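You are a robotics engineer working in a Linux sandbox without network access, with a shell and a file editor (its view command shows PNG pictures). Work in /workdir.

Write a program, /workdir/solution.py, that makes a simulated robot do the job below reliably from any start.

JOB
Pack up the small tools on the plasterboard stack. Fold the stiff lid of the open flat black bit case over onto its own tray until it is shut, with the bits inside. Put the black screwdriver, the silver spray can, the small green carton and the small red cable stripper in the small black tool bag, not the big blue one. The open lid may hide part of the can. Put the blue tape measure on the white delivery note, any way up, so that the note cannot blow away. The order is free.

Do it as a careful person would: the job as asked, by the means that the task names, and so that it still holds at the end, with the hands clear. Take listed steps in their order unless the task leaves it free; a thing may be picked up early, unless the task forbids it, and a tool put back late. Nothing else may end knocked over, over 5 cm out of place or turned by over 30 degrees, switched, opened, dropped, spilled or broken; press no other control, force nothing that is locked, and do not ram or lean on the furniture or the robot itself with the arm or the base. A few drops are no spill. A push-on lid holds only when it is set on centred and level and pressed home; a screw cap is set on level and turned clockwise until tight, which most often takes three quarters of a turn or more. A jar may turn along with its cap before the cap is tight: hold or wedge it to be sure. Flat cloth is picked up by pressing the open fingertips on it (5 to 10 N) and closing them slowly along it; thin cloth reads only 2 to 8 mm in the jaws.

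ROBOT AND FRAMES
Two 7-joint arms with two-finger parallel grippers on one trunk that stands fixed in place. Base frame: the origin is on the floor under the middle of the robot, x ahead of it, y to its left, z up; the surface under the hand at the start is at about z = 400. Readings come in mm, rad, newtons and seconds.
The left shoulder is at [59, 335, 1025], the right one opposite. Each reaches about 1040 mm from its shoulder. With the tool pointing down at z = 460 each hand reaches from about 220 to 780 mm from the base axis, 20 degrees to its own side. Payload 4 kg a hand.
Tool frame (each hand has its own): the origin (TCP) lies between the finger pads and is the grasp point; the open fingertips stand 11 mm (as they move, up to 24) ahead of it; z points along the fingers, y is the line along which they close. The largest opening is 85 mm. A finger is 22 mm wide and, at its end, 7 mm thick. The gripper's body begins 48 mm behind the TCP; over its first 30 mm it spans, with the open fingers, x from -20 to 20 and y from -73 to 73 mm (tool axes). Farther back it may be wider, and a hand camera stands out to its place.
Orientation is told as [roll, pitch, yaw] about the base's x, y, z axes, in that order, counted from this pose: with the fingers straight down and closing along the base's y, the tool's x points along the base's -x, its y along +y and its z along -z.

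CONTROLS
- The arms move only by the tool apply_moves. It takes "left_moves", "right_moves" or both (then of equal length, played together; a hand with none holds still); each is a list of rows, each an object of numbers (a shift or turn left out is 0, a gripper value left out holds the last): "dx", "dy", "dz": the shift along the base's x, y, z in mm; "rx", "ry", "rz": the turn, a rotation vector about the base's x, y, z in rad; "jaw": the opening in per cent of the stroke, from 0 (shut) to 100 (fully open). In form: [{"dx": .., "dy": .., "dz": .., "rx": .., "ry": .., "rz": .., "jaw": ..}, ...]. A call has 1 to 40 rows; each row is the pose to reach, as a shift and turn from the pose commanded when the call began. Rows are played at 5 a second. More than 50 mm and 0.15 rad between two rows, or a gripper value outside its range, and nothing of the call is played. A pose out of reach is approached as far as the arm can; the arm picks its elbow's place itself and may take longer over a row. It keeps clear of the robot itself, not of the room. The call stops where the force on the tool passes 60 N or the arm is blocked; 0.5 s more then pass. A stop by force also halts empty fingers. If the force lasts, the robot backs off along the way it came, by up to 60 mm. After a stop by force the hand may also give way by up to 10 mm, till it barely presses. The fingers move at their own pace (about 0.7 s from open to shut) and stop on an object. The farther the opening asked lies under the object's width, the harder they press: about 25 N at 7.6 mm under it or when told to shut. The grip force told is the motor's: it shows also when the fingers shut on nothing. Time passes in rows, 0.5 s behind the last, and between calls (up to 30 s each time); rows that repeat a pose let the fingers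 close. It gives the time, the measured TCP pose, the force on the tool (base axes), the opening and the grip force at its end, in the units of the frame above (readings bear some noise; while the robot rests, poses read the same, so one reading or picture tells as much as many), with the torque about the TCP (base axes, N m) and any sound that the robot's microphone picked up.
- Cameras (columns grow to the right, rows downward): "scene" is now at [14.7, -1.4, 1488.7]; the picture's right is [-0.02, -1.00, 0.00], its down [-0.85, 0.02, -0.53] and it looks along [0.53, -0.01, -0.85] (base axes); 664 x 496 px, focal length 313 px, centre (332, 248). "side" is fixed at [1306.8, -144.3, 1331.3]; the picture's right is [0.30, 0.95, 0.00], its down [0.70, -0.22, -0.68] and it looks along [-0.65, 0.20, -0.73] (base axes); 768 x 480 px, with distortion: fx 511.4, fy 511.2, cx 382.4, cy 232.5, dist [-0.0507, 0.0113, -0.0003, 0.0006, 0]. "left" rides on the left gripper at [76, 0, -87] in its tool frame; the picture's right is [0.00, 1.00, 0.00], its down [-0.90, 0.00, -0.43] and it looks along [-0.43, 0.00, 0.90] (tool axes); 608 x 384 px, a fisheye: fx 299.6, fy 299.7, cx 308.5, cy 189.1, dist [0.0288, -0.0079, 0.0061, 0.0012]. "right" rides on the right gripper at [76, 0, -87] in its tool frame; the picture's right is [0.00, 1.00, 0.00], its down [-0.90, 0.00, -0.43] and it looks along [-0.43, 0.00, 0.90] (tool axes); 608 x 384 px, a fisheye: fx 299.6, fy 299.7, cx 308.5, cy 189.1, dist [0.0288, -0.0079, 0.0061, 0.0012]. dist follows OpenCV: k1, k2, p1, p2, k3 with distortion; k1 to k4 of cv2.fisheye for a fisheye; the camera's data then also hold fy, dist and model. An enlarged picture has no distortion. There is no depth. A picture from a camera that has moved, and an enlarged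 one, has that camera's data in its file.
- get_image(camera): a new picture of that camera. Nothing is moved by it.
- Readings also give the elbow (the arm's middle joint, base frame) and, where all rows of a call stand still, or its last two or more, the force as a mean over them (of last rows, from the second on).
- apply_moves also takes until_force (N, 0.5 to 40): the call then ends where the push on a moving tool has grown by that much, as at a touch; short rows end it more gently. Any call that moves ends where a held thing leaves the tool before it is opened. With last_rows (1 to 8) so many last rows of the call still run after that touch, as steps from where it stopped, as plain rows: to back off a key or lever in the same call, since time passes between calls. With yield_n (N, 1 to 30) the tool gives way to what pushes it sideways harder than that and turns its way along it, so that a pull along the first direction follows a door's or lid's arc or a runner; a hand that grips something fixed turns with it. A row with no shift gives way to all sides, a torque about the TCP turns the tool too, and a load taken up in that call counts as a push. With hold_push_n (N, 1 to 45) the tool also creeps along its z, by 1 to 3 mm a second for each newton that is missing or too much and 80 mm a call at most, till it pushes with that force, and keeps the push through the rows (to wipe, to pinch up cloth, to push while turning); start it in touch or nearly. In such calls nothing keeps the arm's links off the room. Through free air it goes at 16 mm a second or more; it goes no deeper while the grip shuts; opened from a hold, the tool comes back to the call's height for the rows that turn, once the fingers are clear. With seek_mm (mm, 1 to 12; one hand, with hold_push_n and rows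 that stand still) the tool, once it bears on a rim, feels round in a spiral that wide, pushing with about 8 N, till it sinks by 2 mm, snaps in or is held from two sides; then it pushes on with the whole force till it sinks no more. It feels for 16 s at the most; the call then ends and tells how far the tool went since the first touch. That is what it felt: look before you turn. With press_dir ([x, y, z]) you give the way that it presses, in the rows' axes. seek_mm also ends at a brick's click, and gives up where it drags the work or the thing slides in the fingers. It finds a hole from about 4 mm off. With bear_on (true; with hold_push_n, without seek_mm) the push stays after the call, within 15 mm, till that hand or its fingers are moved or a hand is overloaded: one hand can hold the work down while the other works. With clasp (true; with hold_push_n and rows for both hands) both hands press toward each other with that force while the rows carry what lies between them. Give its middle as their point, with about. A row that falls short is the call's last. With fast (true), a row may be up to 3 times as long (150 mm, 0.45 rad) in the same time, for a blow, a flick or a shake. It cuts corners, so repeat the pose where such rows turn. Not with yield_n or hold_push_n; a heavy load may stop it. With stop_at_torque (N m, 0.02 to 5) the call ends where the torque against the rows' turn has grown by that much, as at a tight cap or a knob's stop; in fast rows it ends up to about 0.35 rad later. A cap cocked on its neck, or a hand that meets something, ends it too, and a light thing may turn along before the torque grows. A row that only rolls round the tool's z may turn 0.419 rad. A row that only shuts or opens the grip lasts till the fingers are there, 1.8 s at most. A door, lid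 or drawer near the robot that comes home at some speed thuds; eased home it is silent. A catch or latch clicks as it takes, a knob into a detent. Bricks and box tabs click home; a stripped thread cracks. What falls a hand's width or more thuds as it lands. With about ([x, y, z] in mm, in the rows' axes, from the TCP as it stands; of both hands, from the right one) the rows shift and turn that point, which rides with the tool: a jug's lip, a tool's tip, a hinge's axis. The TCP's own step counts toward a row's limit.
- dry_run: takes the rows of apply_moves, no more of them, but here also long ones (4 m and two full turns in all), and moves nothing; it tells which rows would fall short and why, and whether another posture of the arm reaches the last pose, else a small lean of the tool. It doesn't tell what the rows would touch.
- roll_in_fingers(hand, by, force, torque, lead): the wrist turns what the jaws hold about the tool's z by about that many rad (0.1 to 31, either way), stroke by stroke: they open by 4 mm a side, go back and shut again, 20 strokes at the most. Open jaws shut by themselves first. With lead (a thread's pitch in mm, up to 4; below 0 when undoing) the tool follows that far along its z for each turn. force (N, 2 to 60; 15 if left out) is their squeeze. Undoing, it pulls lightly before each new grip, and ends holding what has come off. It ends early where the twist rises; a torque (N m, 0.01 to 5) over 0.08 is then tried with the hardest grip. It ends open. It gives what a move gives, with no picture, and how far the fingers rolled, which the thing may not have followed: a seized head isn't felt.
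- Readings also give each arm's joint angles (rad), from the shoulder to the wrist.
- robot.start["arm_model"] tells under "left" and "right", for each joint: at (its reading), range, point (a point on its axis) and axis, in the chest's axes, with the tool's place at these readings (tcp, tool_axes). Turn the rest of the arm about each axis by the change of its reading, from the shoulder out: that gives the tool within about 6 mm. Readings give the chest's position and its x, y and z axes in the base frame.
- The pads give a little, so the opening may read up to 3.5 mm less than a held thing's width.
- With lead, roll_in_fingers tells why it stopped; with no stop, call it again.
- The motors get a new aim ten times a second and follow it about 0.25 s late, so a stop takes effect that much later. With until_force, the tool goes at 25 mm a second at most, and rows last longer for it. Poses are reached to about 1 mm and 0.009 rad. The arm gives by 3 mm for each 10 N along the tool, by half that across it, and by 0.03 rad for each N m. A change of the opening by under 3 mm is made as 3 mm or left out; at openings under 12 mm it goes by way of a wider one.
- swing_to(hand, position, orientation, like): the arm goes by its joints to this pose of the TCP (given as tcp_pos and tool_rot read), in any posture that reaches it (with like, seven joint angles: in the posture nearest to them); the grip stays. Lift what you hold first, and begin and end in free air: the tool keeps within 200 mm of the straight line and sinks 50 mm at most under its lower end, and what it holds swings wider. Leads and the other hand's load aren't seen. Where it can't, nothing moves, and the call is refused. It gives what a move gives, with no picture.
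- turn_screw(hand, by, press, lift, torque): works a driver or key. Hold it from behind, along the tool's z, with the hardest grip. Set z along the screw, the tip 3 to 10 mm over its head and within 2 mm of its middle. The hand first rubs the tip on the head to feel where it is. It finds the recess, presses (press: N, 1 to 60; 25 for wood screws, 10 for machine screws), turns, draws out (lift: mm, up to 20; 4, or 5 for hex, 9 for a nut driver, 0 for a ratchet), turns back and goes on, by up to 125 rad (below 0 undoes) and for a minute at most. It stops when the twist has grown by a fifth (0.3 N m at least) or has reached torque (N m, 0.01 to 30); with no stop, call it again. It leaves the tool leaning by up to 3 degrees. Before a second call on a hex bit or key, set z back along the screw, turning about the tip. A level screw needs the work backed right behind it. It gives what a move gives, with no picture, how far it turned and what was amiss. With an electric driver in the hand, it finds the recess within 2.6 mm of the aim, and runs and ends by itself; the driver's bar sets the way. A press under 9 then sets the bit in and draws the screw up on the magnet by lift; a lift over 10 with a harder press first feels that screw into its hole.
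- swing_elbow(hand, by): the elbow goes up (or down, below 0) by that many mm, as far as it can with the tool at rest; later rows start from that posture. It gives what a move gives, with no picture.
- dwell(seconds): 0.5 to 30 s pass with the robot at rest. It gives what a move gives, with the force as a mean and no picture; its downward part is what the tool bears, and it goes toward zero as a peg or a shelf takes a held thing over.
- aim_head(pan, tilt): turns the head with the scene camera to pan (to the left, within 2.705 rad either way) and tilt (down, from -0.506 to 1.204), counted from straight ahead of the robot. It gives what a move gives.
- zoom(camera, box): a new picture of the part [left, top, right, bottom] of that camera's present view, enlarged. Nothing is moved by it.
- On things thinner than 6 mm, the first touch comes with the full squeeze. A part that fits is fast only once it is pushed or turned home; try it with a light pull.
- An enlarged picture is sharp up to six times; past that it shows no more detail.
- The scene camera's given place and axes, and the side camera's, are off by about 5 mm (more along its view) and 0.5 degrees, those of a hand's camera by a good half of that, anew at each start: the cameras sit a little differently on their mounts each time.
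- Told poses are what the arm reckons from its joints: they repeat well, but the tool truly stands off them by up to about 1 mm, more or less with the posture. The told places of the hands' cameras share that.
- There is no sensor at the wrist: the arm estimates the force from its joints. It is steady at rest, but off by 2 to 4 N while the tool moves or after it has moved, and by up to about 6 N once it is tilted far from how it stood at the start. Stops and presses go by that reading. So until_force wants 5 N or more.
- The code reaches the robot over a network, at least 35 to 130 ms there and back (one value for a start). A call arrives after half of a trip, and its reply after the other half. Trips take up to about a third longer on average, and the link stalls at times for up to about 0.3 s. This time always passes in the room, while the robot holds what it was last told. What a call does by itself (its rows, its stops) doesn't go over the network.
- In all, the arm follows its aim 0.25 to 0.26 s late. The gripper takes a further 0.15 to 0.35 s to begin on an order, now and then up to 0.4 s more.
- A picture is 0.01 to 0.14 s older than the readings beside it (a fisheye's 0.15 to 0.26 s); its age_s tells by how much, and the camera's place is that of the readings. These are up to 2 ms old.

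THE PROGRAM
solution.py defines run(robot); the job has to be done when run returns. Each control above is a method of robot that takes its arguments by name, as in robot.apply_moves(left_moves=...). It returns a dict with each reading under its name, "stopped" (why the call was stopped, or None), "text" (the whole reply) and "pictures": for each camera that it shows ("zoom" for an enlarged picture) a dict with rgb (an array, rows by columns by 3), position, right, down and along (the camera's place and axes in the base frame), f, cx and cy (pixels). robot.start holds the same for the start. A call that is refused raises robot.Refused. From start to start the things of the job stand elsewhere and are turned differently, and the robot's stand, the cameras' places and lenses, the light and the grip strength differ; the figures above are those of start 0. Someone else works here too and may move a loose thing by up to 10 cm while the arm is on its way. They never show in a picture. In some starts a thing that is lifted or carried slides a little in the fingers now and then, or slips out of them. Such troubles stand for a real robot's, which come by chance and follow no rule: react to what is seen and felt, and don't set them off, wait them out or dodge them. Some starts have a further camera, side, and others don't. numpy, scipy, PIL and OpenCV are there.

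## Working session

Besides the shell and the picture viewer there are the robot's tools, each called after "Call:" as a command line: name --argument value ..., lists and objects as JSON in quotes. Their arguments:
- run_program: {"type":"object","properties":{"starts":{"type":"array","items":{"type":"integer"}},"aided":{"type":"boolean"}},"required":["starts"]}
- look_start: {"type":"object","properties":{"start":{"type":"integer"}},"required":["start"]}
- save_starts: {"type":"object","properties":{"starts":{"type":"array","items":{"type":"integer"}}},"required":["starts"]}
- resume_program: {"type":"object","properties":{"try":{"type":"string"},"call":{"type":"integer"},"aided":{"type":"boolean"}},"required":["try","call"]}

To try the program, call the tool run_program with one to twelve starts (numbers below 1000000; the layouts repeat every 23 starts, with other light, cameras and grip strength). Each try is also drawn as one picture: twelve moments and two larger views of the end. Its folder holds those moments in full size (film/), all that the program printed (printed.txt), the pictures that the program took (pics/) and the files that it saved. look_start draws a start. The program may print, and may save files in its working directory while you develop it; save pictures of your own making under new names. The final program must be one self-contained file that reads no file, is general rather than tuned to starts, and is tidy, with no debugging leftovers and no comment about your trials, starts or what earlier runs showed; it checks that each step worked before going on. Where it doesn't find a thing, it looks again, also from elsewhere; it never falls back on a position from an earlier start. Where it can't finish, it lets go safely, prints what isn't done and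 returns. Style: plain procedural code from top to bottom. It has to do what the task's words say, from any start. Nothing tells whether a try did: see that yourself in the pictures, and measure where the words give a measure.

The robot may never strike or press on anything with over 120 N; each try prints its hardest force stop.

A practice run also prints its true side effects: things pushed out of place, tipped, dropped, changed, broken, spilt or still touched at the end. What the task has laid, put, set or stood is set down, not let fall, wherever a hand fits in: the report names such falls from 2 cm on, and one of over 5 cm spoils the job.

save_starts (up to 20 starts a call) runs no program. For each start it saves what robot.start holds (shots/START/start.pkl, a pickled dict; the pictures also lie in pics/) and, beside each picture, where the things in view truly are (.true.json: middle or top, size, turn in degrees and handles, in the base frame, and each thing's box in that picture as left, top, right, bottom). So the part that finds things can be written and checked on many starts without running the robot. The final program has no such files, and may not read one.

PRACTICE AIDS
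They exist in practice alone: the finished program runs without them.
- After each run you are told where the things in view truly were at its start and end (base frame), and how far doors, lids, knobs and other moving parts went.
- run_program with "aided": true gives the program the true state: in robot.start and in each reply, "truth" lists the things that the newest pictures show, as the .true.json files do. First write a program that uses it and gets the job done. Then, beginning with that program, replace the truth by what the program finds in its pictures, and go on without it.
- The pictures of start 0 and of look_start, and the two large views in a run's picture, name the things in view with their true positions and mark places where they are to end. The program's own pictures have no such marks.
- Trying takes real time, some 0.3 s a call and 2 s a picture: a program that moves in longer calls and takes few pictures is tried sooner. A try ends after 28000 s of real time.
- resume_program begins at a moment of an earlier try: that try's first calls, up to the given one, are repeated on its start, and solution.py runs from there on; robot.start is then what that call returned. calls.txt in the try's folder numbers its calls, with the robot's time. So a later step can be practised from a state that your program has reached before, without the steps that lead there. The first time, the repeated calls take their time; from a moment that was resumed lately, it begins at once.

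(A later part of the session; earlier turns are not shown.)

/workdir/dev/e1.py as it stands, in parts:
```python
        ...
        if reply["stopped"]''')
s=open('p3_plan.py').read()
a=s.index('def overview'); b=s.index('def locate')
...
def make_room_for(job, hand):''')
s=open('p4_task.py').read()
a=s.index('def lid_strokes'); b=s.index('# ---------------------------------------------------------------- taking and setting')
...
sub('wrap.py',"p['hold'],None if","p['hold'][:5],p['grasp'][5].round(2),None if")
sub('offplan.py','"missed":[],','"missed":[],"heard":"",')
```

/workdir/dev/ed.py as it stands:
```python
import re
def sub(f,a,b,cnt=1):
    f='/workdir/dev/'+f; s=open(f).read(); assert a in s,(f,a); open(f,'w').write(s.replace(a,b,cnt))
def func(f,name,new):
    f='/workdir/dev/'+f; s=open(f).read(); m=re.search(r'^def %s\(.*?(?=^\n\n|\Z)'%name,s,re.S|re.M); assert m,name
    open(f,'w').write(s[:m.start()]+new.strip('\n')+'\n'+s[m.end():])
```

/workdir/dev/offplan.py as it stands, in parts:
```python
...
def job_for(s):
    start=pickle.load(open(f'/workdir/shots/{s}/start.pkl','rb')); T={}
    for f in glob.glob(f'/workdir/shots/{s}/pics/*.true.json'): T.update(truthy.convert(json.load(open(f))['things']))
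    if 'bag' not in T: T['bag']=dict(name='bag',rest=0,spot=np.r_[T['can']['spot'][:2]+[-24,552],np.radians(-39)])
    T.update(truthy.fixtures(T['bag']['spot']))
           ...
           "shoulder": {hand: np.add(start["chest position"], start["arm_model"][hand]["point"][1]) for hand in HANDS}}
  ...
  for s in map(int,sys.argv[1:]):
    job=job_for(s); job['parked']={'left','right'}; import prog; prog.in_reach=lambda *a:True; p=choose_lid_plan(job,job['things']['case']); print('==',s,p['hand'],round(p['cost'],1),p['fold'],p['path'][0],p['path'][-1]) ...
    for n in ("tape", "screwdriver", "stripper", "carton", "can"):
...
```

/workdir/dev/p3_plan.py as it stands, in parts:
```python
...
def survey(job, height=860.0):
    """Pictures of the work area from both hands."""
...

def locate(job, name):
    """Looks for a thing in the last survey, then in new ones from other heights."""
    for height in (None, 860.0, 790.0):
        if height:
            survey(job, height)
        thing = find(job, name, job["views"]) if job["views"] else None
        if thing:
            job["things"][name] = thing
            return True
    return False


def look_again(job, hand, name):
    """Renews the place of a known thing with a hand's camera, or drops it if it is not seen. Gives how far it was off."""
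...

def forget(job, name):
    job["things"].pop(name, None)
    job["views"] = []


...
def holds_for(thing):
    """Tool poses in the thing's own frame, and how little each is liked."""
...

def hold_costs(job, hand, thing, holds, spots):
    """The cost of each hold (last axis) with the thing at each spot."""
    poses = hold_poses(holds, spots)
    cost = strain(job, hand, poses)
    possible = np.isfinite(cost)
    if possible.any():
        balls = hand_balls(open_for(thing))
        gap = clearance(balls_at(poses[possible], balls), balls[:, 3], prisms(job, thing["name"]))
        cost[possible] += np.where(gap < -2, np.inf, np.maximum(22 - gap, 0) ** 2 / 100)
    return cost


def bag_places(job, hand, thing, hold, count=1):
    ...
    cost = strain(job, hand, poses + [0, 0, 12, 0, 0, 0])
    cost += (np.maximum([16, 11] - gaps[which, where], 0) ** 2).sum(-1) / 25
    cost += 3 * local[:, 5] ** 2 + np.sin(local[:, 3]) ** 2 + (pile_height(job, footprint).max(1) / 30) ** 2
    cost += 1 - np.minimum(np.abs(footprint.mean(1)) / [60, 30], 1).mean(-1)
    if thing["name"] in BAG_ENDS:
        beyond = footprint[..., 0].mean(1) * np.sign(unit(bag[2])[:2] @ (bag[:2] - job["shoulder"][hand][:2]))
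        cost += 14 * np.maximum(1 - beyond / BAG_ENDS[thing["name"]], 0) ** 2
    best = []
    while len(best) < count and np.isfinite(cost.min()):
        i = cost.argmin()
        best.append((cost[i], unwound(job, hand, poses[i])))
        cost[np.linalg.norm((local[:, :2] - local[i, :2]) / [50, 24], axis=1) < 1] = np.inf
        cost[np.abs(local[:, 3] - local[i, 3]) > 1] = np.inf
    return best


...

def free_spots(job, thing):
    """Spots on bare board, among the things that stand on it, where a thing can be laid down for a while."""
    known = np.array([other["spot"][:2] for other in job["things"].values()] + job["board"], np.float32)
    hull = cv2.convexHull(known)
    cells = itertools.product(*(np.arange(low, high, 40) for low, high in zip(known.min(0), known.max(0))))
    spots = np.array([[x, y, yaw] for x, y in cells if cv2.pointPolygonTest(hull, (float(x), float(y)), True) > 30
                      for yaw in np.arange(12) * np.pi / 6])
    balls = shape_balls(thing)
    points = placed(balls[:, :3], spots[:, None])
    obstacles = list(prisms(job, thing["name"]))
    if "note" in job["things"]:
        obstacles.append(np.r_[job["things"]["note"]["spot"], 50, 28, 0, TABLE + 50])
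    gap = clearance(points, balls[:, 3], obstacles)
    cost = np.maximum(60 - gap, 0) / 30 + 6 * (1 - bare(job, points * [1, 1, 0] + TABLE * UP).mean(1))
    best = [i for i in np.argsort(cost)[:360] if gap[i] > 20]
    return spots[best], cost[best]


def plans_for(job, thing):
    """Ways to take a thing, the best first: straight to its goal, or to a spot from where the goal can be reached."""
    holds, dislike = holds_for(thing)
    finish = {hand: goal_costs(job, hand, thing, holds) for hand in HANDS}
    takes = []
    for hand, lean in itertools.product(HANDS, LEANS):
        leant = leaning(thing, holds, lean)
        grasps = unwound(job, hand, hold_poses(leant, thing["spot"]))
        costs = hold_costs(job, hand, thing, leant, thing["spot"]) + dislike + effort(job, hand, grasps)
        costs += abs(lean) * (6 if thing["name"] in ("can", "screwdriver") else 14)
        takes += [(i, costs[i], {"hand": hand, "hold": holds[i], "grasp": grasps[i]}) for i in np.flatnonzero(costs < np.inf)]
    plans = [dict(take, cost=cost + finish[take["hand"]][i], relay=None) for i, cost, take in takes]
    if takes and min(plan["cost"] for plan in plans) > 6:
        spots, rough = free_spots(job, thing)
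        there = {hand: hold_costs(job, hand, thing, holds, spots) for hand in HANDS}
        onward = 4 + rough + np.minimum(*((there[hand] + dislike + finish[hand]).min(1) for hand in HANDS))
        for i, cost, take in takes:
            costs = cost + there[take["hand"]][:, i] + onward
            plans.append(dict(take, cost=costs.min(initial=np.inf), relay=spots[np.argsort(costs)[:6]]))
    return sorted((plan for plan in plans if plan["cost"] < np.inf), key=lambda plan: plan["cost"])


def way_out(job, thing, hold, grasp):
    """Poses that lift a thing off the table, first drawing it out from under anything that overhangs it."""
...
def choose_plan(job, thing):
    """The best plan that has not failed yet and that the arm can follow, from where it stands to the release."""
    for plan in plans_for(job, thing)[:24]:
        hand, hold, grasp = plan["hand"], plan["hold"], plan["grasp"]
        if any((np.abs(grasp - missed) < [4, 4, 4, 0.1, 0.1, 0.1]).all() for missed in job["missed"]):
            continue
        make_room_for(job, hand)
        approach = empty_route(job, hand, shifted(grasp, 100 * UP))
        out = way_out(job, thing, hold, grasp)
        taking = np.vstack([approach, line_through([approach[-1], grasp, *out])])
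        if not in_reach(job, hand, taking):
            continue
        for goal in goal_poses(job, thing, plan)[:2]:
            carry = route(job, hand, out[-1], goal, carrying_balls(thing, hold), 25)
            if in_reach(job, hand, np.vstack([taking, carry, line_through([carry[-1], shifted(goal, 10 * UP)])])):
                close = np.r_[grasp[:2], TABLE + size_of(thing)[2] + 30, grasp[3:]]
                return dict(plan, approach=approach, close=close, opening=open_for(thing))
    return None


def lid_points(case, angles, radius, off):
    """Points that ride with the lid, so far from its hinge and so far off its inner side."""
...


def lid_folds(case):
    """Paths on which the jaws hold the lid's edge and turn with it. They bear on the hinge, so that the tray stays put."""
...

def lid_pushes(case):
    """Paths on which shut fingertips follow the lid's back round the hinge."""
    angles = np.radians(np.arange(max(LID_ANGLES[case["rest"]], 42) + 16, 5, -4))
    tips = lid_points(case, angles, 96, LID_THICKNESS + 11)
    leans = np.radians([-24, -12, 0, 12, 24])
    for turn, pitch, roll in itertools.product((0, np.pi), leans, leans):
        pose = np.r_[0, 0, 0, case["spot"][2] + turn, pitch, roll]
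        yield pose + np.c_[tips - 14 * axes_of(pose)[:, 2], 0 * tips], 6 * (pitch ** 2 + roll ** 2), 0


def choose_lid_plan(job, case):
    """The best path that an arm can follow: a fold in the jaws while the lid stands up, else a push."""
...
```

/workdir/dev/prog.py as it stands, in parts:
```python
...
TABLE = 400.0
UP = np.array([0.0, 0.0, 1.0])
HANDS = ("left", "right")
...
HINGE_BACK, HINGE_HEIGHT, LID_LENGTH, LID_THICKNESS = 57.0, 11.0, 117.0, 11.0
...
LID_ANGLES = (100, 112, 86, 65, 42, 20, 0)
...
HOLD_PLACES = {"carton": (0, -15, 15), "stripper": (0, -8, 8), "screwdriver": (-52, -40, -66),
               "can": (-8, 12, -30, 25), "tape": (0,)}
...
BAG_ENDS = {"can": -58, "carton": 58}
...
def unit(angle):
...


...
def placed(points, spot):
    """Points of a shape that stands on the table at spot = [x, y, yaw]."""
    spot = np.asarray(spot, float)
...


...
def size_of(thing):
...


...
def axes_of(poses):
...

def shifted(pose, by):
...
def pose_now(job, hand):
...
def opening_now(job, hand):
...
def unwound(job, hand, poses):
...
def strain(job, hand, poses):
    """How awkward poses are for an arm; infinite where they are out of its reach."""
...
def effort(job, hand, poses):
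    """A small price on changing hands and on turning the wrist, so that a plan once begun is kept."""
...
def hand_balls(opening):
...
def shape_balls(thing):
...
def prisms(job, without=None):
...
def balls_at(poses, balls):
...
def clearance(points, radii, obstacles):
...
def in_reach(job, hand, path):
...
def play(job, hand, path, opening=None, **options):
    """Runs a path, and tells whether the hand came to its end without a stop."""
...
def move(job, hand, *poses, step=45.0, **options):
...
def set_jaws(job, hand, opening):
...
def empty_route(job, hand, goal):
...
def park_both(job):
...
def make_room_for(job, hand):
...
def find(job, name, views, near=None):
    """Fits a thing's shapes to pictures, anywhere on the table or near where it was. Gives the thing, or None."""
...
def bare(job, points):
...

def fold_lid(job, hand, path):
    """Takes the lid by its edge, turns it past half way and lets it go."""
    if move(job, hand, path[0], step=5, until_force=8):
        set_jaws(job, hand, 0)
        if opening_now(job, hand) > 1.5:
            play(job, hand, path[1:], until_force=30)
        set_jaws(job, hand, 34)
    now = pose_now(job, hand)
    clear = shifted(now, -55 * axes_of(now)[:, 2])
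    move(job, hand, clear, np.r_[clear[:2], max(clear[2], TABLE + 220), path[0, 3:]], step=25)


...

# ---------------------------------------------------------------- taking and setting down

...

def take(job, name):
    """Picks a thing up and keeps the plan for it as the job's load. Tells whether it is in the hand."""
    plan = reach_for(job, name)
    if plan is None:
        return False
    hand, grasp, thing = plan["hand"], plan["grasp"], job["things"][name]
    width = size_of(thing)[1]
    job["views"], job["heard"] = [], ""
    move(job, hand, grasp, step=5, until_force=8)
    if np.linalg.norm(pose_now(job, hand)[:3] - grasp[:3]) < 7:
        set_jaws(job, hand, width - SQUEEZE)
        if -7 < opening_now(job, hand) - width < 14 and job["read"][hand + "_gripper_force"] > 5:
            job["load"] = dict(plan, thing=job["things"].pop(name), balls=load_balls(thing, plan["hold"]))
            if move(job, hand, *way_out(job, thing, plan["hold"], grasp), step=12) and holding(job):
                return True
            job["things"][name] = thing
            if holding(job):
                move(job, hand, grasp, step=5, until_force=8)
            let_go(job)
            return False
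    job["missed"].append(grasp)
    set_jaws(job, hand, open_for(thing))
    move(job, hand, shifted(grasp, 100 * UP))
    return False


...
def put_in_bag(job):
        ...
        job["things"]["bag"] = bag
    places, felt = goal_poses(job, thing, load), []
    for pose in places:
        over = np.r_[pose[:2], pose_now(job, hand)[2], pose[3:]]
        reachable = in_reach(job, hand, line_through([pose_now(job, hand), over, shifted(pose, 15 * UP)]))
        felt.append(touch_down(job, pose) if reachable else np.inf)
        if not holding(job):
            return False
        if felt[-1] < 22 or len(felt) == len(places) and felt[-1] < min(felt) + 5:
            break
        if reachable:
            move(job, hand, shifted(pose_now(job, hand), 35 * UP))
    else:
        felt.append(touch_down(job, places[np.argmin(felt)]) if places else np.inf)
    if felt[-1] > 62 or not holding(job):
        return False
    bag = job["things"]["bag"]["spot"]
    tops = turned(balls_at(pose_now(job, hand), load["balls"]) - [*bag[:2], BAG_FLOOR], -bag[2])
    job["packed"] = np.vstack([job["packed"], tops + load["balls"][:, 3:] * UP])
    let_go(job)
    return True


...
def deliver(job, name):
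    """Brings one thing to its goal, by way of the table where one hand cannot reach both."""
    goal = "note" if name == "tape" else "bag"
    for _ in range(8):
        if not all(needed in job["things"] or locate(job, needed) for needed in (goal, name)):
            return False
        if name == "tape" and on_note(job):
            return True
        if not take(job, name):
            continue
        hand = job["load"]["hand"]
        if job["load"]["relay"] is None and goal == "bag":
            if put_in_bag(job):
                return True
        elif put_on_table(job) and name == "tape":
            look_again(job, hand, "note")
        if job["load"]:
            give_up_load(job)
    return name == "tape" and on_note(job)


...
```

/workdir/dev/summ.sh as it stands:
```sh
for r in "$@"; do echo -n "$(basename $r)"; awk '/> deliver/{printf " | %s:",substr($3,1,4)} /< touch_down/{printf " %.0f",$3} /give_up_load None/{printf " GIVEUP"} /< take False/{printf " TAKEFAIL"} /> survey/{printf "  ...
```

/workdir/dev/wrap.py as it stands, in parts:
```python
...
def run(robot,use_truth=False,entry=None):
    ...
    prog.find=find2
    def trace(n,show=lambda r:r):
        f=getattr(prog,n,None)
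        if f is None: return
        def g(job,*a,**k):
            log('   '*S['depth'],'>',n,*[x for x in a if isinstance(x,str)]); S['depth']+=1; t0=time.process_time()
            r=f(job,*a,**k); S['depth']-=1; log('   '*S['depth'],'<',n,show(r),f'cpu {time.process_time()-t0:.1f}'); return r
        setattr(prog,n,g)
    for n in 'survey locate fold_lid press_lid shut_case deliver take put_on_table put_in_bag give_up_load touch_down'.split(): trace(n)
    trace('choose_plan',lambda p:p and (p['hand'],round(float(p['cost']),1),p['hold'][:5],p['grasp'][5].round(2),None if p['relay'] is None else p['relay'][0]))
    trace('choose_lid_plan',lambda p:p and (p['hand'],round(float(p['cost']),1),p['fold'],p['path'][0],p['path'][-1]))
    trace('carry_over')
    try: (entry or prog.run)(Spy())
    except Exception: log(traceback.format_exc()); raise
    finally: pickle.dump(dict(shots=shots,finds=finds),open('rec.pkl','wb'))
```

```bash
cd /workdir; sh dev/summ.sh runs/012_*; sed -n '/> shut_case/,/< shut_case/p' runs/012_start15/log.txt | cut -c1-190; sed -n '/> deliver stripper/,/< deliver/p' runs/012_start13/log.txt | cut -c1-210 | head -60
```

```text
012_start13 S case:True | tape: 3 | scre: TAKEFAIL 34 22 | stri: TAKEFAIL S TAKEFAIL S TAKEFAIL S TAKEFAIL S TAKEFAIL S TAKEFAIL S TAKEFAIL S TAKEFAIL | can: GIVEUP S 4 29 42 52 31 | cart: 57 52 81 53
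012_start15 S case:True | tape: 0 | scre: 12 | stri: 28 31 15 | can: 25 25 25 | cart: 42 43 40 43
012_start19 S case:True | tape: 0 | scre: 25 20 | stri: 30 33 31 37 31 | can: 1 33 46 32 27 | cart: 64 67 72 64 6 GIVEUP 63 70 68 5 GIVEUP 63 68 71 64 4 GIVEUP 62 68 68 62
012_start20 S case:True | tape: -0 | scre: 26 21 | stri: 31 38 31 | can: 0 30 | cart: 1 TAKEFAIL 44 46 79 42
 > shut_case
    > choose_lid_plan
    < choose_lid_plan ('left', 1.8, True, array([586.8 , 277.9 , 517.39,   1.36,  -0.52,   0.17]), array([488.85, 298.89, 486.68,   1.36,  -0.52,  -0.84])) cpu 0.5
    #16 34s apply left n=18 [601.0, 304.0, 645.0] w 85.3 0.0 F [-2.0, 1.1, -2.8] J [-0.3, 1.4, -0.4, 1.0, -0.1, 1.1, -1.2]
    find case [6] (array([507.27, 294.94,   2.93]), 0, 0) true (array([507.27, 294.94,   2.93]), 0) 0.0s
    > choose_lid_plan
    < choose_lid_plan ('left', 1.3, True, array([586.8 , 277.9 , 517.39,   1.36,  -0.52,   0.17]), array([488.85, 298.89, 486.68,   1.36,  -0.52,  -0.84])) cpu 0.5
    #19 36s apply left n=4 [600.0, 303.0, 564.0] w 55.1 0.0 F [-2.6, 1.5, -2.4] J [-0.3, 1.5, -0.4, 0.9, -0.1, 1.1, -1.1]
    find case [7] (array([507.27, 294.94,   2.93]), 0, 0) true (array([507.27, 294.94,   2.93]), 0) 0.0s
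    > fold_lid left
       #21 39s apply left n=12 [587.0, 278.0, 518.0] w 55.1 0.1 F [0.0, -0.7, -2.0] J [-0.3, 1.6, -0.4, 0.9, -0.1, 1.0, -1.1]
       #22 40s apply left n=1 [586.0, 278.0, 517.0] w 9.7 37.9 F [0.3, -0.4, -2.0] J [-0.3, 1.6, -0.4, 0.9, -0.1, 1.0, -1.1]
       #23 46s apply left n=16 [490.0, 298.0, 490.0] w 10.0 37.4 F [1.3, 0.6, 3.1] J [-1.3, 2.0, -0.7, 1.8, 0.5, -0.0, -0.2]
       #24 47s apply left n=1 [490.0, 299.0, 488.0] w 34.3 0.0 F [0.6, 1.1, -0.3] J [-1.3, 2.0, -0.7, 1.7, 0.5, -0.0, -0.2]
       #25 50s apply left n=13 [461.0, 333.0, 620.0] w 34.3 0.0 F [-1.5, 0.3, -1.9] J [-0.5, 1.2, -0.4, 1.6, -0.0, 0.8, -1.1]
    < fold_lid None cpu 0.0
    #26 51s apply left n=1 [460.0, 333.0, 620.0] w 84.8 0.1 F [-1.6, 0.2, -1.8] J [-0.5, 1.2, -0.4, 1.6, -0.0, 0.8, -1.1]
    find case [8] (array([508.27, 293.94,   2.93]), 4, 0) true (array([508.27, 293.94,   2.93]), 4) 0.0s
    > choose_lid_plan
    < choose_lid_plan ('left', 20.4, False, array([535.35, 288.14, 517.76,  -0.21,  -0.21,   0.  ]), array([475.74, 300.91, 456.61,  -0.21,  -0.21,   0.  ])) cpu 0.3
    #29 56s apply left n=16 [536.0, 288.0, 618.0] w 84.8 0.0 F [-1.5, 1.2, -0.6] J [-0.1, 1.2, -0.4, 1.5, 0.6, 0.8, -0.3]
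    find case [9] (array([508.27, 293.94,   2.93]), 4, 0) true (array([508.27, 293.94,   2.93]), 4) 0.0s
    > choose_lid_plan
    < choose_lid_plan ('left', 20.3, False, array([535.35, 288.14, 517.76,  -0.21,  -0.21,   0.  ]), array([475.74, 300.91, 456.61,  -0.21,  -0.21,   0.  ])) cpu 0.3
    #32 58s apply left n=4 [535.0, 288.0, 558.0] w 84.8 0.2 F [-1.1, 0.4, -1.1] J [-0.1, 1.3, -0.4, 1.4, 0.6, 0.8, -0.3]
    find case [10] (array([508.27, 293.94,   2.93]), 4, 0) true (array([508.27, 293.94,   2.93]), 4) 0.0s
    > press_lid left
       #34 60s apply left n=1 [536.0, 288.0, 558.0] w 0.0 27.8 F [-1.1, 0.5, -1.0] J [-0.1, 1.3, -0.4, 1.4, 0.6, 0.8, -0.3]
       #35 62s apply left n=10 [535.0, 288.0, 517.0] w 0.0 27.8 F [0.0, 1.0, -1.8] J [-0.1, 1.4, -0.4, 1.3, 0.7, 0.7, -0.3]
       #36 66s apply left n=14 [475.0, 301.0, 457.0] w 0.0 28.5 F [0.0, 1.2, -0.2] J [-0.1, 1.5, -0.3, 1.5, 0.7, 0.5, -0.4]
       #37 69s apply left n=15 [476.0, 301.0, 448.0] w 0.0 27.8 F [-1.9, -0.1, 1.3] J [-0.1, 1.5, -0.3, 1.4, 0.7, 0.5, -0.4] heard: click stopped in row 9 (left hand): the force on the tool 
       #38 70s apply left n=5 [476.0, 301.0, 600.0] w 0.0 27.7 F [-0.7, 0.5, -1.5] J [-0.1, 1.2, -0.3, 1.7, 0.6, 0.6, -0.4]
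    < press_lid True cpu 0.0
    #39 72s apply left n=1 [476.0, 301.0, 600.0] w 85.3 0.0 F [-0.4, 0.5, -1.4] J [-0.1, 1.2, -0.3, 1.7, 0.6, 0.6, -0.4]
    find case [11] (array([508.27, 293.94,   2.93]), 6, 0) true (array([508.27, 293.94,   2.93]), 6) 0.0s
 < shut_case True cpu 2.2
 > deliver stripper
    > take stripper
       > choose_plan
       < choose_plan ('left', 6.3, array([ 6.28,  0.  , 27.21,  0.  ,  0.14]), np.float64(0.35), None) cpu 2.2
       #103 172s apply left n=10 [744.0, 116.0, 630.0] w 84.8 0.1 F [0.1, 0.7, 0.3] J [0.5, 1.3, 0.1, 1.0, 0.3, 0.6, 0.1]
       find stripper [21] (array([740. , 121. ,  -0.8]), 0, 0) true (array([740. , 121. ,  -0.8]), 0) 0.0s
       > choose_plan
       < choose_plan ('left', 6.2, array([ 6.28,  0.  , 27.21,  0.  ,  0.14]), np.float64(0.35), None) cpu 2.1
       #107 176s apply left n=6 [744.0, 117.0, 456.0] w 56.8 0.1 F [-0.1, 1.0, -0.5] J [0.5, 1.7, 0.1, 0.7, 0.3, 0.5, 0.1]
       find stripper [22] (array([830.  , 132.  ,  -0.77]), 0, 0) true (array([830.  , 132.  ,  -0.77]), 0) 0.0s
       #109 178s apply left n=5 [745.0, 116.0, 621.0] w 84.8 0.0 F [-0.1, 1.0, 0.7] J [0.5, 1.3, 0.1, 1.0, 0.3, 0.6, 0.1]
       find stripper [23] (array([830.  , 132.  ,  -0.77]), 0, 0) true (array([830.  , 132.  ,  -0.77]), 0) 0.0s
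       > choose_plan
       < choose_plan None cpu 1.0
       #111 184s apply left n=25 [300.0, 600.0, 950.0] w 84.8 0.1 F [0.2, 0.1, 0.9] J [-0.4, 0.3, 0.5, 1.9, -0.1, 1.0, 0.2]
       > choose_plan
       < choose_plan None cpu 1.0
    < take False cpu 6.6
    > locate stripper
       > survey
          #112 189s apply right n=12 [428.0, -294.0, 868.0] w 85.2 0.1 F [-0.6, -1.8, -0.3] J [0.2, 0.3, 0.0, 2.3, 0.5, 0.2, -0.9]
          #114 191s apply right n=7 [580.0, -255.0, 862.0] w 85.2 0.1 F [0.0, -0.6, 1.1] J [0.2, 0.5, -0.1, 1.9, 0.4, 0.4, -0.8]
          #116 193s apply right n=8 [723.0, -398.0, 861.0] w 85.2 0.0 F [-1.0, -0.7, 0.4] J [-0.2, 0.8, -0.3, 1.4, 0.4, 0.7, -0.4]
          #118 197s apply right n=17 [300.0, -600.0, 950.0] w 85.2 0.0 F [0.3, -1.4, 0.3] J [-0.9, 0.2, -0.1, 1.9, 0.0, 1.0, -0.0]
          #119 202s apply left n=18 [510.0, 96.0, 865.0] w 84.8 0.1 F [0.0, 0.8, 0.1] J [0.6, 0.5, 0.0, 1.9, 0.2, 0.4, -0.5]
          #121 204s apply left n=7 [634.0, 0.0, 861.0] w 84.8 0.1 F [-0.5, 0.2, 0.8] J [0.6, 0.8, 0.0, 1.4, 0.2, 0.7, -0.5]
          #123 206s apply left n=8 [822.0, 73.0, 860.0] w 84.8 0.1 F [0.2, -0.5, -0.8] J [0.3, 1.2, -0.1, 0.5, 0.1, 1.1, -0.2]
          #125 212s apply left n=25 [300.0, 599.0, 951.0] w 84.8 0.1 F [0.5, -0.3, -0.6] J [-0.6, 0.2, 0.3, 1.9, -0.1, 1.0, 0.1]
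       < survey None cpu 0.6
       find stripper [24, 25, 26, 27, 28, 29] (array([830.  , 132.  ,  -0.77]), 0, 0) true (array([830.  , 132.  ,  -0.77]), 0) 0.0s
    < locate True cpu 0.6
    > take stripper
       > choose_plan
       < choose_plan None cpu 1.0
    < take False cpu 1.0
    > locate stripper
       > survey
          #126 216s apply right n=12 [428.0, -294.0, 870.0] w 85.2 0.2 F [-0.3, -0.2, 0.0] J [0.0, 0.3, -0.2, 2.3, 0.7, 0.3, -1.1]
          #128 218s apply right n=7 [581.0, -256.0, 862.0] w 85.2 0.0 F [0.0, -0.1, -0.5] J [0.0, 0.6, -0.3, 1.9, 0.7, 0.5, -1.0]
          #130 220s apply right n=8 [724.0, -398.0, 860.0] w 85.2 0.0 F [0.7, -0.2, -0.1] J [-0.3, 0.8, -0.4, 1.3, 0.5, 0.7, -0.5]
          #132 225s apply right n=17 [299.0, -599.0, 950.0] w 85.2 0.0 F [0.5, 0.1, 1.1] J [-1.2, 0.3, -0.4, 1.9, 0.1, 1.0, -0.1]
          #133 229s apply left n=18 [511.0, 97.0, 866.0] w 84.8 0.0 F [-0.5, 0.0, -0.2] J [0.5, 0.5, -0.1, 1.9, 0.4, 0.4, -0.7]
          #135 231s apply left n=7 [634.0, -1.0, 861.0] w 84.8 0.0 F [-0.1, -0.5, 0.5] J [0.5, 0.8, -0.1, 1.4, 0.3, 0.7, -0.6]
          #137 234s apply left n=8 [822.0, 72.0, 860.0] w 84.8 0.0 F [0.6, 0.8, -0.3] J [0.3, 1.2, -0.2, 0.5, 0.3, 1.1, -0.2]
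          #139 240s apply left n=25 [299.0, 600.0, 951.0] w 84.8 0.1 F [0.4, 0.3, 0.4] J [-0.7, 0.2, 0.1, 1.9, -0.0, 1.0, 0.0]
       < survey None cpu 0.6
       find stripper [30, 31, 32, 33, 34, 35] (array([830.  , 132.  ,  -0.77]), 0, 0) true (array([830.  , 132.  ,  -0.77]), 0) 0.0s
    < locate True cpu 0.6
    > take stripper
       > choose_plan
       < choose_plan None cpu 1.0
    < take False cpu 1.0
    > locate stripper
       > survey
          #140 244s apply right n=12 [428.0, -294.0, 869.0] w 85.2 0.1 F [-0.1, -1.4, 0.2] J [-0.1, 0.3, -0.4, 2.3, 0.9, 0.3, -1.3]
          #142 246s apply right n=7 [580.0, -255.0, 862.0] w 85.2 0.1 F [0.1, -0.3, 0.5] J [-0.1, 0.6, -0.4, 1.8, 0.8, 0.6, -1.1]
          #144 248s apply right n=8 [723.0, -398.0, 860.0] w 85.2 0.1 F [-0.2, 1.7, 0.6] J [-0.4, 0.9, -0.6, 1.3, 0.7, 0.8, -0.6]
          #146 253s apply right n=17 [300.0, -600.0, 951.0] w 85.2 0.0 F [0.3, -2.1, -0.1] J [-1.3, 0.3, -0.6, 1.9, 0.2, 1.0, -0.2]
          #147 257s apply left n=18 [511.0, 96.0, 866.0] w 84.8 0.1 F [1.0, 0.6, 0.6] J [0.4, 0.5, -0.2, 1.9, 0.5, 0.4, -0.8]
          #149 259s apply left n=7 [633.0, -1.0, 861.0] w 84.8 0.0 F [-0.9, 0.3, -0.9] J [0.4, 0.8, -0.2, 1.4, 0.5, 0.7, -0.7]
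```

```bash
cd /workdir; sed -n '/> deliver can/,/< deliver/p' runs/012_start19/log.txt | grep -A40 "put_in_bag" | grep -v "> touch" | cut -c1-150 | head -30; echo; sed -n '/> deliver can/,/< deliver/p' runs/012_start13/log.txt | cut -c1-230 | head -30; sed -n '/> deliver scre/,/< take/p' runs/012_start13/log.txt | cut -c1-230 | tail -8;  sed -n '/> deliver cart/,/< take False/p' runs/012_start20/log.txt | cut -c1-230 | tail -9
```

```text
    > put_in_bag
       > carry_over
          #160 278s apply left n=16 [803.0, 418.0, 663.0] w 51.5 24.0 F [-0.3, -0.8, -2.9] J [-0.2, 1.3, -0.1, 1.0, -0.1, 0.6, 0.5]
       < carry_over [801.98 418.65 453.35  -0.26   0.37   0.  ] cpu 0.0
       find bag [28] (array([820.  , 392.  ,  -0.68]), 0, 0) true (array([820.  , 392.  ,  -0.68]), 0) 0.0s
          #163 285s apply left n=31 [802.0, 418.0, 518.0] w 51.5 24.1 F [0.4, -0.3, -3.0] J [-0.2, 1.6, -0.2, 0.8, -0.1, 0.5, 0.6]
          #164 288s apply left n=28 [804.0, 420.0, 487.0] w 51.5 24.2 F [-1.2, 0.2, 0.1] J [-0.2, 1.7, -0.2, 0.7, -0.1, 0.5, 0.6] stopped in row 14 (l
       < touch_down 33.45019276557292 cpu 0.0
       #165 290s apply left n=2 [802.0, 419.0, 521.0] w 51.5 23.3 F [0.5, -1.9, -2.3] J [-0.2, 1.6, -0.2, 0.8, -0.1, 0.5, 0.6]
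          #167 293s apply left n=12 [839.0, 415.0, 521.0] w 51.5 23.8 F [0.4, 0.5, -2.6] J [-0.0, 1.6, 0.1, 0.8, 0.1, 0.3, 0.5]
          #168 295s apply left n=27 [841.0, 417.0, 504.0] w 51.5 23.2 F [-0.5, 0.7, -1.0] J [-0.0, 1.6, 0.1, 0.8, 0.1, 0.3, 0.5] stopped in row 9 (lef
       < touch_down 46.04401600849906 cpu 0.0
       #169 296s apply left n=2 [842.0, 418.0, 539.0] w 51.5 23.4 F [-1.0, -1.1, -0.1] J [-0.0, 1.5, 0.1, 0.8, 0.1, 0.3, 0.5]
          #171 301s apply left n=21 [795.0, 393.0, 522.0] w 51.5 23.2 F [0.1, -3.6, -2.2] J [-0.3, 1.7, -0.4, 0.5, -0.1, 0.8, 0.7]
          #172 304s apply left n=28 [795.0, 393.0, 490.0] w 51.5 24.2 F [1.0, -1.1, -1.7] J [-0.3, 1.8, -0.3, 0.4, -0.1, 0.8, 0.7] stopped in row 14 (
       < touch_down 32.368889649112816 cpu 0.0
       #173 305s apply left n=2 [795.0, 393.0, 525.0] w 51.5 23.7 F [2.2, -1.6, -2.5] J [-0.3, 1.7, -0.3, 0.6, -0.1, 0.8, 0.7]
          #175 311s apply left n=21 [838.0, 383.0, 521.0] w 51.5 23.2 F [0.5, -1.3, -1.4] J [-0.2, 1.7, -0.3, 0.6, 0.1, 0.6, 1.2]
          #176 315s apply left n=28 [841.0, 385.0, 484.0] w 51.2 23.8 F [1.0, -1.6, -5.4] J [-0.2, 1.8, -0.3, 0.4, 0.1, 0.6, 1.2] stopped in row 17 (l
       < touch_down 27.325943332146323 cpu 0.0
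       #177 316s apply left n=1 [842.0, 386.0, 485.0] w 65.6 0.0 F [-0.8, 0.0, -2.1] J [-0.2, 1.8, -0.3, 0.4, 0.1, 0.6, 1.2]
       #178 318s apply left n=8 [842.0, 385.0, 654.0] w 65.6 0.1 F [2.0, -1.5, -0.7] J [-0.3, 1.4, -0.3, 0.8, 0.1, 0.6, 1.1]
       #179 320s apply left n=1 [842.0, 385.0, 654.0] w 85.1 0.1 F [1.9, -1.5, -0.7] J [-0.3, 1.4, -0.3, 0.8, 0.1, 0.6, 1.1]
    < put_in_bag True cpu 0.3
 < deliver True cpu 8.2

 > deliver can
    > take can
       > choose_plan
       < choose_plan ('right', 9.7, array([28.09, -0.  , 32.06,  3.14,  0.47]), np.float64(0.0), array([598.  , 119.13,   4.71])) cpu 3.0
       #212 389s apply right n=24 [815.0, -234.0, 659.0] w 85.2 0.2 F [0.2, -1.5, -0.2] J [-0.2, 1.4, -0.7, 1.1, 1.2, 0.5, -0.7]
       find can [66] (array([ 843.  , -230.  ,   -2.98]), 0, 0) true (array([ 843.  , -230.  ,   -2.98]), 0) 0.0s
       > choose_plan
       < choose_plan ('right', 9.1, array([28.09, -0.  , 32.06,  3.14,  0.47]), np.float64(0.0), array([598.  , 119.13,   4.71])) cpu 2.9
       #216 395s apply right n=6 [815.0, -234.0, 481.0] w 80.4 0.0 F [-0.8, -0.5, 0.2] J [-0.1, 1.7, -0.6, 0.8, 1.3, 0.4, -0.7]
       find can [67] (array([ 843.  , -230.  ,   -2.98]), 0, 0) true (array([ 843.  , -230.  ,   -2.98]), 0) 0.0s
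       #218 398s apply right n=11 [816.0, -235.0, 433.0] w 80.4 0.0 F [-0.1, -1.4, -0.1] J [-0.1, 1.8, -0.6, 0.6, 1.2, 0.4, -0.6]
       #219 399s apply right n=1 [815.0, -235.0, 433.0] w 52.0 35.1 F [-0.5, -1.2, 0.5] J [-0.1, 1.8, -0.6, 0.6, 1.2, 0.4, -0.6]
       #220 401s apply right n=8 [776.0, -241.0, 459.0] w 51.6 35.2 F [1.6, -0.3, -1.3] J [-0.0, 1.7, -0.4, 1.0, 1.4, 0.2, -1.1]
    < take True cpu 6.1
    > put_on_table
       > carry_over
          #222 403s apply right n=15 [754.0, -198.0, 530.0] w 42.4 0.0 F [1.3, -1.3, 0.4] J [-0.0, 1.5, -0.4, 1.2, 1.5, 0.2, -1.0] stopped in row 4 (right hand): the held thing left the tool; the commanded pose is now the measured
       < carry_over None cpu 0.0
    < put_on_table False cpu 0.0
    > give_up_load
       #223 404s apply right n=1 [754.0, -199.0, 530.0] w 64.4 0.0 F [-0.6, 1.0, -0.1] J [-0.0, 1.5, -0.4, 1.2, 1.5, 0.2, -1.0]
       #224 406s apply right n=6 [753.0, -198.0, 630.0] w 64.4 0.2 F [0.4, 0.5, 0.6] J [-0.1, 1.3, -0.5, 1.3, 1.3, 0.3, -0.8]
       #225 407s apply right n=1 [754.0, -198.0, 630.0] w 85.2 0.1 F [0.4, 0.5, 0.6] J [-0.1, 1.3, -0.5, 1.3, 1.3, 0.3, -0.8]
    < give_up_load None cpu 0.0
    > locate can
       > survey
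          #226 411s apply right n=14 [428.0, -295.0, 860.0] w 85.2 0.1 F [1.6, -0.1, -0.1] J [-0.2, 0.3, -0.5, 2.3, 1.1, 0.4, -1.5]
          #228 413s apply right n=7 [581.0, -255.0, 860.0] w 85.2 0.0 F [0.1, 0.2, 0.5] J [-0.2, 0.6, -0.6, 1.8, 0.9, 0.6, -1.2]
          #230 415s apply right n=8 [723.0, -397.0, 860.0] w 85.2 0.0 F [-1.1, -0.7, -0.1] J [-0.4, 0.9, -0.7, 1.3, 0.8, 0.8, -0.7]
          #232 419s apply right n=17 [300.0, -600.0, 950.0] w 85.2 0.1 F [0.5, -0.3, -0.6] J [-1.5, 0.4, -0.9, 1.9, 0.3, 1.0, -0.3]
       find screwdriver [17] (array([508.  ,  94.  ,  -2.51]), 0, 0) true (array([508.  ,  94.  ,  -2.51]), 0) 0.0s
       #71 120s apply left n=8 [544.0, 120.0, 428.0] w 59.2 0.0 F [0.1, 0.4, -1.0] J [1.2, 1.8, 0.8, 1.4, -1.0, 0.2, -0.9]
       #72 122s apply left n=1 [544.0, 120.0, 429.0] w 33.6 42.0 F [-0.1, 0.3, -0.3] J [1.2, 1.8, 0.8, 1.4, -1.0, 0.2, -0.9]
       #73 124s apply left n=5 [543.0, 119.0, 454.0] w 21.2 0.0 F [-0.2, 0.0, -0.4] J [1.2, 1.7, 0.7, 1.4, -1.0, 0.2, -0.9] stopped in row 5 (left hand): the held thing left the tool; the commanded pose is now the measured one
       #74 125s apply left n=1 [544.0, 119.0, 454.0] w 43.2 0.0 F [-0.2, 0.1, -0.4] J [1.2, 1.7, 0.7, 1.4, -1.0, 0.2, -0.9]
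       #75 126s apply left n=6 [543.0, 120.0, 554.0] w 43.2 0.1 F [-0.8, 0.0, 0.1] J [1.2, 1.5, 0.7, 1.7, -0.9, 0.2, -0.8]
       #76 128s apply left n=1 [543.0, 120.0, 554.0] w 84.8 0.0 F [-0.8, 0.0, 0.0] J [1.2, 1.5, 0.7, 1.7, -0.9, 0.2, -0.8]
    < take False cpu 1.6
       #190 317s apply left n=4 [512.0, -245.0, 470.0] w 78.5 0.0 F [-1.6, -0.1, -2.0] J [0.4, 1.9, -0.9, 0.8, 0.5, 0.3, 1.0]
       find carton [33] (array([ 513.  , -250.  ,    1.57]), 0, 0) true (array([ 513.  , -250.  ,    1.57]), 0) 0.0s
       #192 320s apply left n=9 [514.0, -246.0, 434.0] w 78.5 0.1 F [-0.7, 0.2, -1.3] J [0.4, 2.0, -0.9, 0.7, 0.5, 0.3, 1.1]
       #193 321s apply left n=1 [513.0, -245.0, 434.0] w 49.1 29.3 F [-1.1, 1.1, -0.6] J [0.4, 2.0, -0.9, 0.7, 0.5, 0.3, 1.1]
       #194 323s apply left n=5 [514.0, -246.0, 464.0] w 40.3 0.5 F [0.7, -0.4, -0.5] J [0.4, 1.9, -0.9, 0.8, 0.5, 0.3, 1.0] stopped in row 5 (left hand): the held thing left the tool; the commanded pose is now the measured one
       #195 325s apply left n=1 [514.0, -246.0, 464.0] w 62.4 0.0 F [0.0, -0.8, -1.7] J [0.4, 1.9, -0.9, 0.8, 0.5, 0.3, 1.0]
       #196 327s apply left n=6 [514.0, -246.0, 564.0] w 62.4 0.0 F [-0.3, -0.2, -0.8] J [0.4, 1.6, -0.8, 1.1, 0.5, 0.3, 0.9]
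       #197 328s apply left n=1 [514.0, -246.0, 565.0] w 85.3 0.0 F [-0.3, -0.2, -1.1] J [0.4, 1.6, -0.8, 1.1, 0.5, 0.3, 0.9]
    < take False cpu 2.7
```

```bash
cd /workdir/dev; cat > e2.py <<'E'
from ed import *
s=open('p3_plan.py').read()
a=s.index('def lid_pushes')
s=s[:a]+'''def fingertip_paths(tips, headings):
    """Paths, with the hand leant every way, on which shut fingertips pass through some points."""
    leans = np.radians([-30, -15, 0, 15, 30])
    for heading, pitch, roll in itertools.product(headings, leans, leans):
        pose = np.r_[0, 0, 0, heading, pitch, roll]
        yield pose + np.c_[tips - 14 * axes_of(pose)[:, 2], 0 * tips], 6 * (pitch ** 2 + roll ** 2), 0


def choose_path(job, name, ways):
    """Of some (path, cost, opening) ways to work on a thing, the best that has room and that an arm can follow."""
    plans, obstacles = [], prisms(job, name)
    for hand, (path, cost, opening) in itertools.product(HANDS, ways):
        path, balls = path + unwound(job, hand, path[0]) - path[0], hand_balls(opening)
        cost += strain(job, hand, path).max() + effort(job, hand, path[0])
        if cost < np.inf:
            cost += crowding(clearance(balls_at(path, balls), balls[:, 3], obstacles).min())
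        close = shifted(path[0], -55 * axes_of(path[0])[:, 2] if opening else 30 * UP)
        plans.append({"cost": cost, "hand": hand, "path": path, "close": close, "opening": opening})
    for plan in cheapest(plans):
        make_room_for(job, plan["hand"])
        approach = empty_route(job, plan["hand"], shifted(plan["close"], 70 * UP))
        if in_reach(job, plan["hand"], np.vstack([approach, plan["close"], plan["path"]])):
            return dict(plan, approach=approach)
    return None


def choose_fold(job, case):
    return choose_path(job, "case", lid_folds(case))


def choose_push(job, case):
    angles = np.radians(np.arange(max(LID_ANGLES[case["rest"]], 42) + 16, 5, -4))
    tips = lid_points(case, angles, 96, LID_THICKNESS + 11)
    return choose_path(job, "case", fingertip_paths(tips, case["spot"][2] + np.array([0, np.pi])))


def choose_drag(job, thing):
    """A path that draws a thing, by its top, to where it can be taken."""
    shifts = np.array([length * unit(angle) for length in (50, 80) for angle in np.arange(16) * np.pi / 8])
    spots, holds = thing["spot"] + shifts, holds_for(thing)[0]
    cost = np.minimum(*(hold_costs(job, hand, thing, holds, spots).min(1).clip(0, 30) for hand in HANDS))
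    cost += spot_costs(job, thing, spots) + spot_costs(job, thing, spots - shifts / 2).clip(0, 20)
    top = placed([HOLD_PLACES[thing["name"]][0], 0, size_of(thing)[2] + 14], thing["spot"])
    tips = np.linspace(top, top + shifts[cost.argmin()], 10)
    return choose_path(job, thing["name"], fingertip_paths(tips, np.arange(8) * np.pi / 4))


def reach_for(job, name, planner):
    """Brings a hand to just short of a thing, looking at it from high up and from close by. Gives the plan, or None."""
    off, looked_closely = np.inf, False
    for _ in range(8):
        if name not in job["things"]:
            break
        thing = job["things"][name]
        plan = planner(job, thing)
        if plan is None:
            if len(job["parked"]) == 2:
                return None
            park_both(job)
            continue
        hand, hover = plan["hand"], plan["approach"][-1]
        away = hover - pose_now(job, hand)
        there = off < 25 and np.linalg.norm(away[:3]) < 40 and np.linalg.norm(away[3:]) < 0.45
        if there:
            set_jaws(job, hand, plan["opening"])
            move(job, hand, hover, plan["close"])
            steady = looked_closely and off < 8 or look_again(job, hand, name) < 8
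            job["things"][name] = thing
            if steady:
                job["views"], job["heard"] = [], ""
                return plan
            move(job, hand, hover)
            set_jaws(job, hand, 85)
        else:
            play(job, hand, plan["approach"], opening=85)
        off, looked_closely = look_again(job, hand, name), there
    forget(job, name)
    return None


'''
open('p3_plan.py','w').write(s)
sub('p3_plan.py','np.where(gap < -2, np.inf, np.maximum(22 - gap, 0) ** 2 / 100)','crowding(gap)')
sub('p3_plan.py','''def hold_costs(''','''def crowding(gap):
    return np.where(gap < -2, np.inf, np.maximum(22 - gap, 0) ** 2 / 100)


def cheapest(plans):
    return sorted((plan for plan in plans if plan["cost"] < np.inf), key=lambda plan: plan["cost"])[:24]


def hold_costs(''')
sub('p3_plan.py','''    return sorted((plan for plan in plans if plan["cost"] < np.inf), key=lambda plan: plan["cost"])


def way_out''','''    return cheapest(plans)


def way_out''')
sub('p3_plan.py','plans_for(job, thing)[:24]','plans_for(job, thing)')
func('p3_plan.py','free_spots','''
def spot_costs(job, thing, spots):
    """How poor spots are for a thing to lie at: close to what stands on the board, or not on bare board."""
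    balls = shape_balls(thing)
    points = placed(balls[:, :3], spots[:, None])
    obstacles = list(prisms(job, thing["name"]))
    if "note" in job["things"]:
        obstacles.append(np.r_[job["things"]["note"]["spot"], 50, 28, 0, TABLE + 50])
    gap = clearance(points, balls[:, 3], obstacles)
    return np.maximum(60 - gap, 0) / 30 + np.maximum(20 - gap, 0) / 2 + 6 * (1 - bare(job, points).mean(1))


def free_spots(job, thing):
    """The best spots, with their costs, among the things on the board where a thing can be laid down for a while."""
    known = np.float32([other["spot"][:2] for other in job["things"].values()] + job["board"])
    hull = cv2.convexHull(known)
    cells = itertools.product(*(np.arange(low, high, 30) for low, high in zip(known.min(0), known.max(0))))
    spots = np.array([[x, y, yaw] for x, y in cells if cv2.pointPolygonTest(hull, (float(x), float(y)), True) > 20
                      for yaw in np.arange(12) * np.pi / 6]).reshape(-1, 3)
    cost = spot_costs(job, thing, spots)
    best = [i for i in np.argsort(cost)[:480] if cost[i] < 10]
    return spots[best], cost[best]
''')
sub('p3_plan.py','while len(best) < count and np.isfinite(cost.min()):','while len(best) < count and cost.min() < (best[0][0] + 6 if best else np.inf):')
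s=open('p4_task.py').read()
a=s.index('def fold_lid'); b=s.index('# ---------------------------------------------------------------- taking and setting')
s=s[:a]+'''def fold_lid(job):
    """Takes the lid by its edge, turns it past half way and lets it go. Tells whether a hand came to it."""
    plan = reach_for(job, "case", choose_fold)
    if plan is None:
        return False
    hand, path = plan["hand"], plan["path"]
    if move(job, hand, path[0], step=5, until_force=8):
        set_jaws(job, hand, 0)
        if opening_now(job, hand) > 1.5:
            play(job, hand, path[1:], until_force=30)
        set_jaws(job, hand, 34)
    now = pose_now(job, hand)
    clear = shifted(now, -55 * axes_of(now)[:, 2])
    move(job, hand, clear, np.r_[clear[:2], max(clear[2], TABLE + 220), path[0, 3:]], step=25)
    check_on(job, hand, "case")
    return True


def press_lid(job):
    """Pushes the lid down and presses it, harder if need be. Tells whether its catch was heard."""
    plan = reach_for(job, "case", choose_push)
    if plan is None:
        return False
    hand, path = plan["hand"], plan["path"]
    if move(job, hand, path[0], step=5, until_force=8) and play(job, hand, path[1:], until_force=30):
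        for force in (20, 30, 40):
            if "click" not in job["heard"]:
                move(job, hand, shifted(path[-1], -34 * UP), step=2.5, until_force=force)
    move(job, hand, np.r_[pose_now(job, hand)[:2], TABLE + 200, path[-1, 3:]])
    check_on(job, hand, "case")
    return "click" in job["heard"]


def shut_case(job):
    """Folds the lid over and presses it home; it counts as shut once it has clicked and is seen to lie flat."""
    clicked = False
    for _ in range(7):
        if not locate(job, "case"):
            return False
        angle = LID_ANGLES[job["things"]["case"]["rest"]]
        if clicked and angle == 0:
            return True
        if angle < 60 or not fold_lid(job):
            clicked = press_lid(job)
    return False


'''+s[b:]
open('p4_task.py','w').write(s)
sub('p3_plan.py','''def forget(job, name):''','''def check_on(job, hand, name):
    set_jaws(job, hand, 85)
    look_again(job, hand, name)


def forget(job, name):''')
func('p3_plan.py','locate','''
def locate(job, name):
    """Makes sure that a thing's place is known: it is looked for in the last survey, then in new ones from other heights."""
    for height in (None, 860.0, 790.0):
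        if name not in job["things"] and height:
            survey(job, height)
        if name not in job["things"] and job["views"]:
            thing = find(job, name, job["views"])
            job["things"].update({name: thing} if thing else {})
    return name in job["things"]
''')
sub('p4_task.py','''if not all(needed in job["things"] or locate(job, needed) for needed in (goal, name)):''','''if not (locate(job, goal) and locate(job, name)):''')
sub('p4_task.py','''def take(job, name):''','''def drag_clear(job, name):
    """Draws a thing out of a corner where the jaws have no room, with the fingertips pressed on its top."""
    plan = reach_for(job, name, choose_drag)
    if plan is None:
        forget(job, name)
        return
    hand, path = plan["hand"], plan["path"]
    if not move(job, hand, shifted(path[0], -12 * UP), step=3, until_force=6):
        play(job, hand, path[1:] + pose_now(job, hand) - path[0], hold_push_n=7, press_dir=[0, 0, -1])
    move(job, hand, shifted(pose_now(job, hand), 25 * UP), shifted(path[-1], 170 * UP))
    check_on(job, hand, name)


def take(job, name):''')
sub('p4_task.py','''    plan = reach_for(job, name)
    if plan is None:
        return False
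''','''    plan = reach_for(job, name, choose_plan)
    if plan is None:
        drag_clear(job, name)
        return False
''')
sub('p4_task.py','''    job["views"], job["heard"] = [], ""
''','')
sub('p4_task.py','felt[-1] < 22 or','felt[-1] < (40 if thing["name"] in BAG_ENDS else 22) or')
sub('p4_task.py','if felt[-1] > 62','if felt[-1] > 72')
sub('wrap.py',"survey locate fold_lid","survey drag_clear fold_lid")
sub('wrap.py',"trace('choose_lid_plan',lambda p:p and (p['hand'],round(float(p['cost']),1),p['fold'],","trace('choose_path',lambda p:p and (p['hand'],round(float(p['cost']),1),")
sub('offplan.py',"p=choose_lid_plan(job,job['things']['case'])","p=choose_fold(job,job['things']['case'])")
sub('offplan.py',"p['fold'],","")
E
python3 e2.py; python3 build.py; python3 - <<'E'
from offplan import *
import prog; prog.in_reach=lambda *a:True
job=job_for(13); job['parked']={'left','right'}; th=job['things']['stripper']; th['spot']=np.array([830,132,-.77])
t=time.time(); p=choose_drag(job,th); print(p['hand'],p['cost'],p['path'][[0,-1]],time.time()-t)
t=time.time(); p=choose_push(job,job['things']['case']); print(p['hand'],p['cost'],p['path'][[0,-1]],time.time()-t)
E
python3 offplan.py 3
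```

```text
left 4.422588736486847 [[822.66 129.78 451.71  -0.79   0.26   0.52]
 [766.09  73.21 451.71  -0.79   0.26   0.52]] 0.215897798538208
right 0.7140133806628524 [[ 702.45 -250.03  501.64   -1.      0.      0.  ]
 [ 619.25 -120.61  460.15   -1.      0.      0.  ]] 0.14145445823669434
== 3 right 1.0 [ 717.16 -183.48  517.39    0.57    0.26    0.17] [662.99 -99.21 486.68   0.57   0.26  -0.84]
tape   right 0.6 n=24 [ 0.   53.72  3.14  0.  ] 0.0  [ -17.02 -527.2   453.72    2.41    0.      0.  ] [0. 0.] 0.1s
screwd left  2.6 n=24 [-55.29  27.8    0.     0.26] 0.0  [-40.    20.   449.86   0.21   0.26   0.28] [0. 0.] 0.7s
stripp left  1.9 n=24 [-5.11 28.32  0.    0.37] 0.0  [-30.    25.   450.09   0.21   0.37   0.28] [0. 0.] 1.1s
carton left  6.4 n=24 [ 0.   36.16  0.    0.  ] 0.0 relay [619.    84.13   4.71] [0. 0.] 2.6s
can    right 8.2 n=15 [28.7  31.7   3.14  0.58] 0.0 relay [ 439.   -215.87    2.09] [-59.  -9.] 3.0s
```

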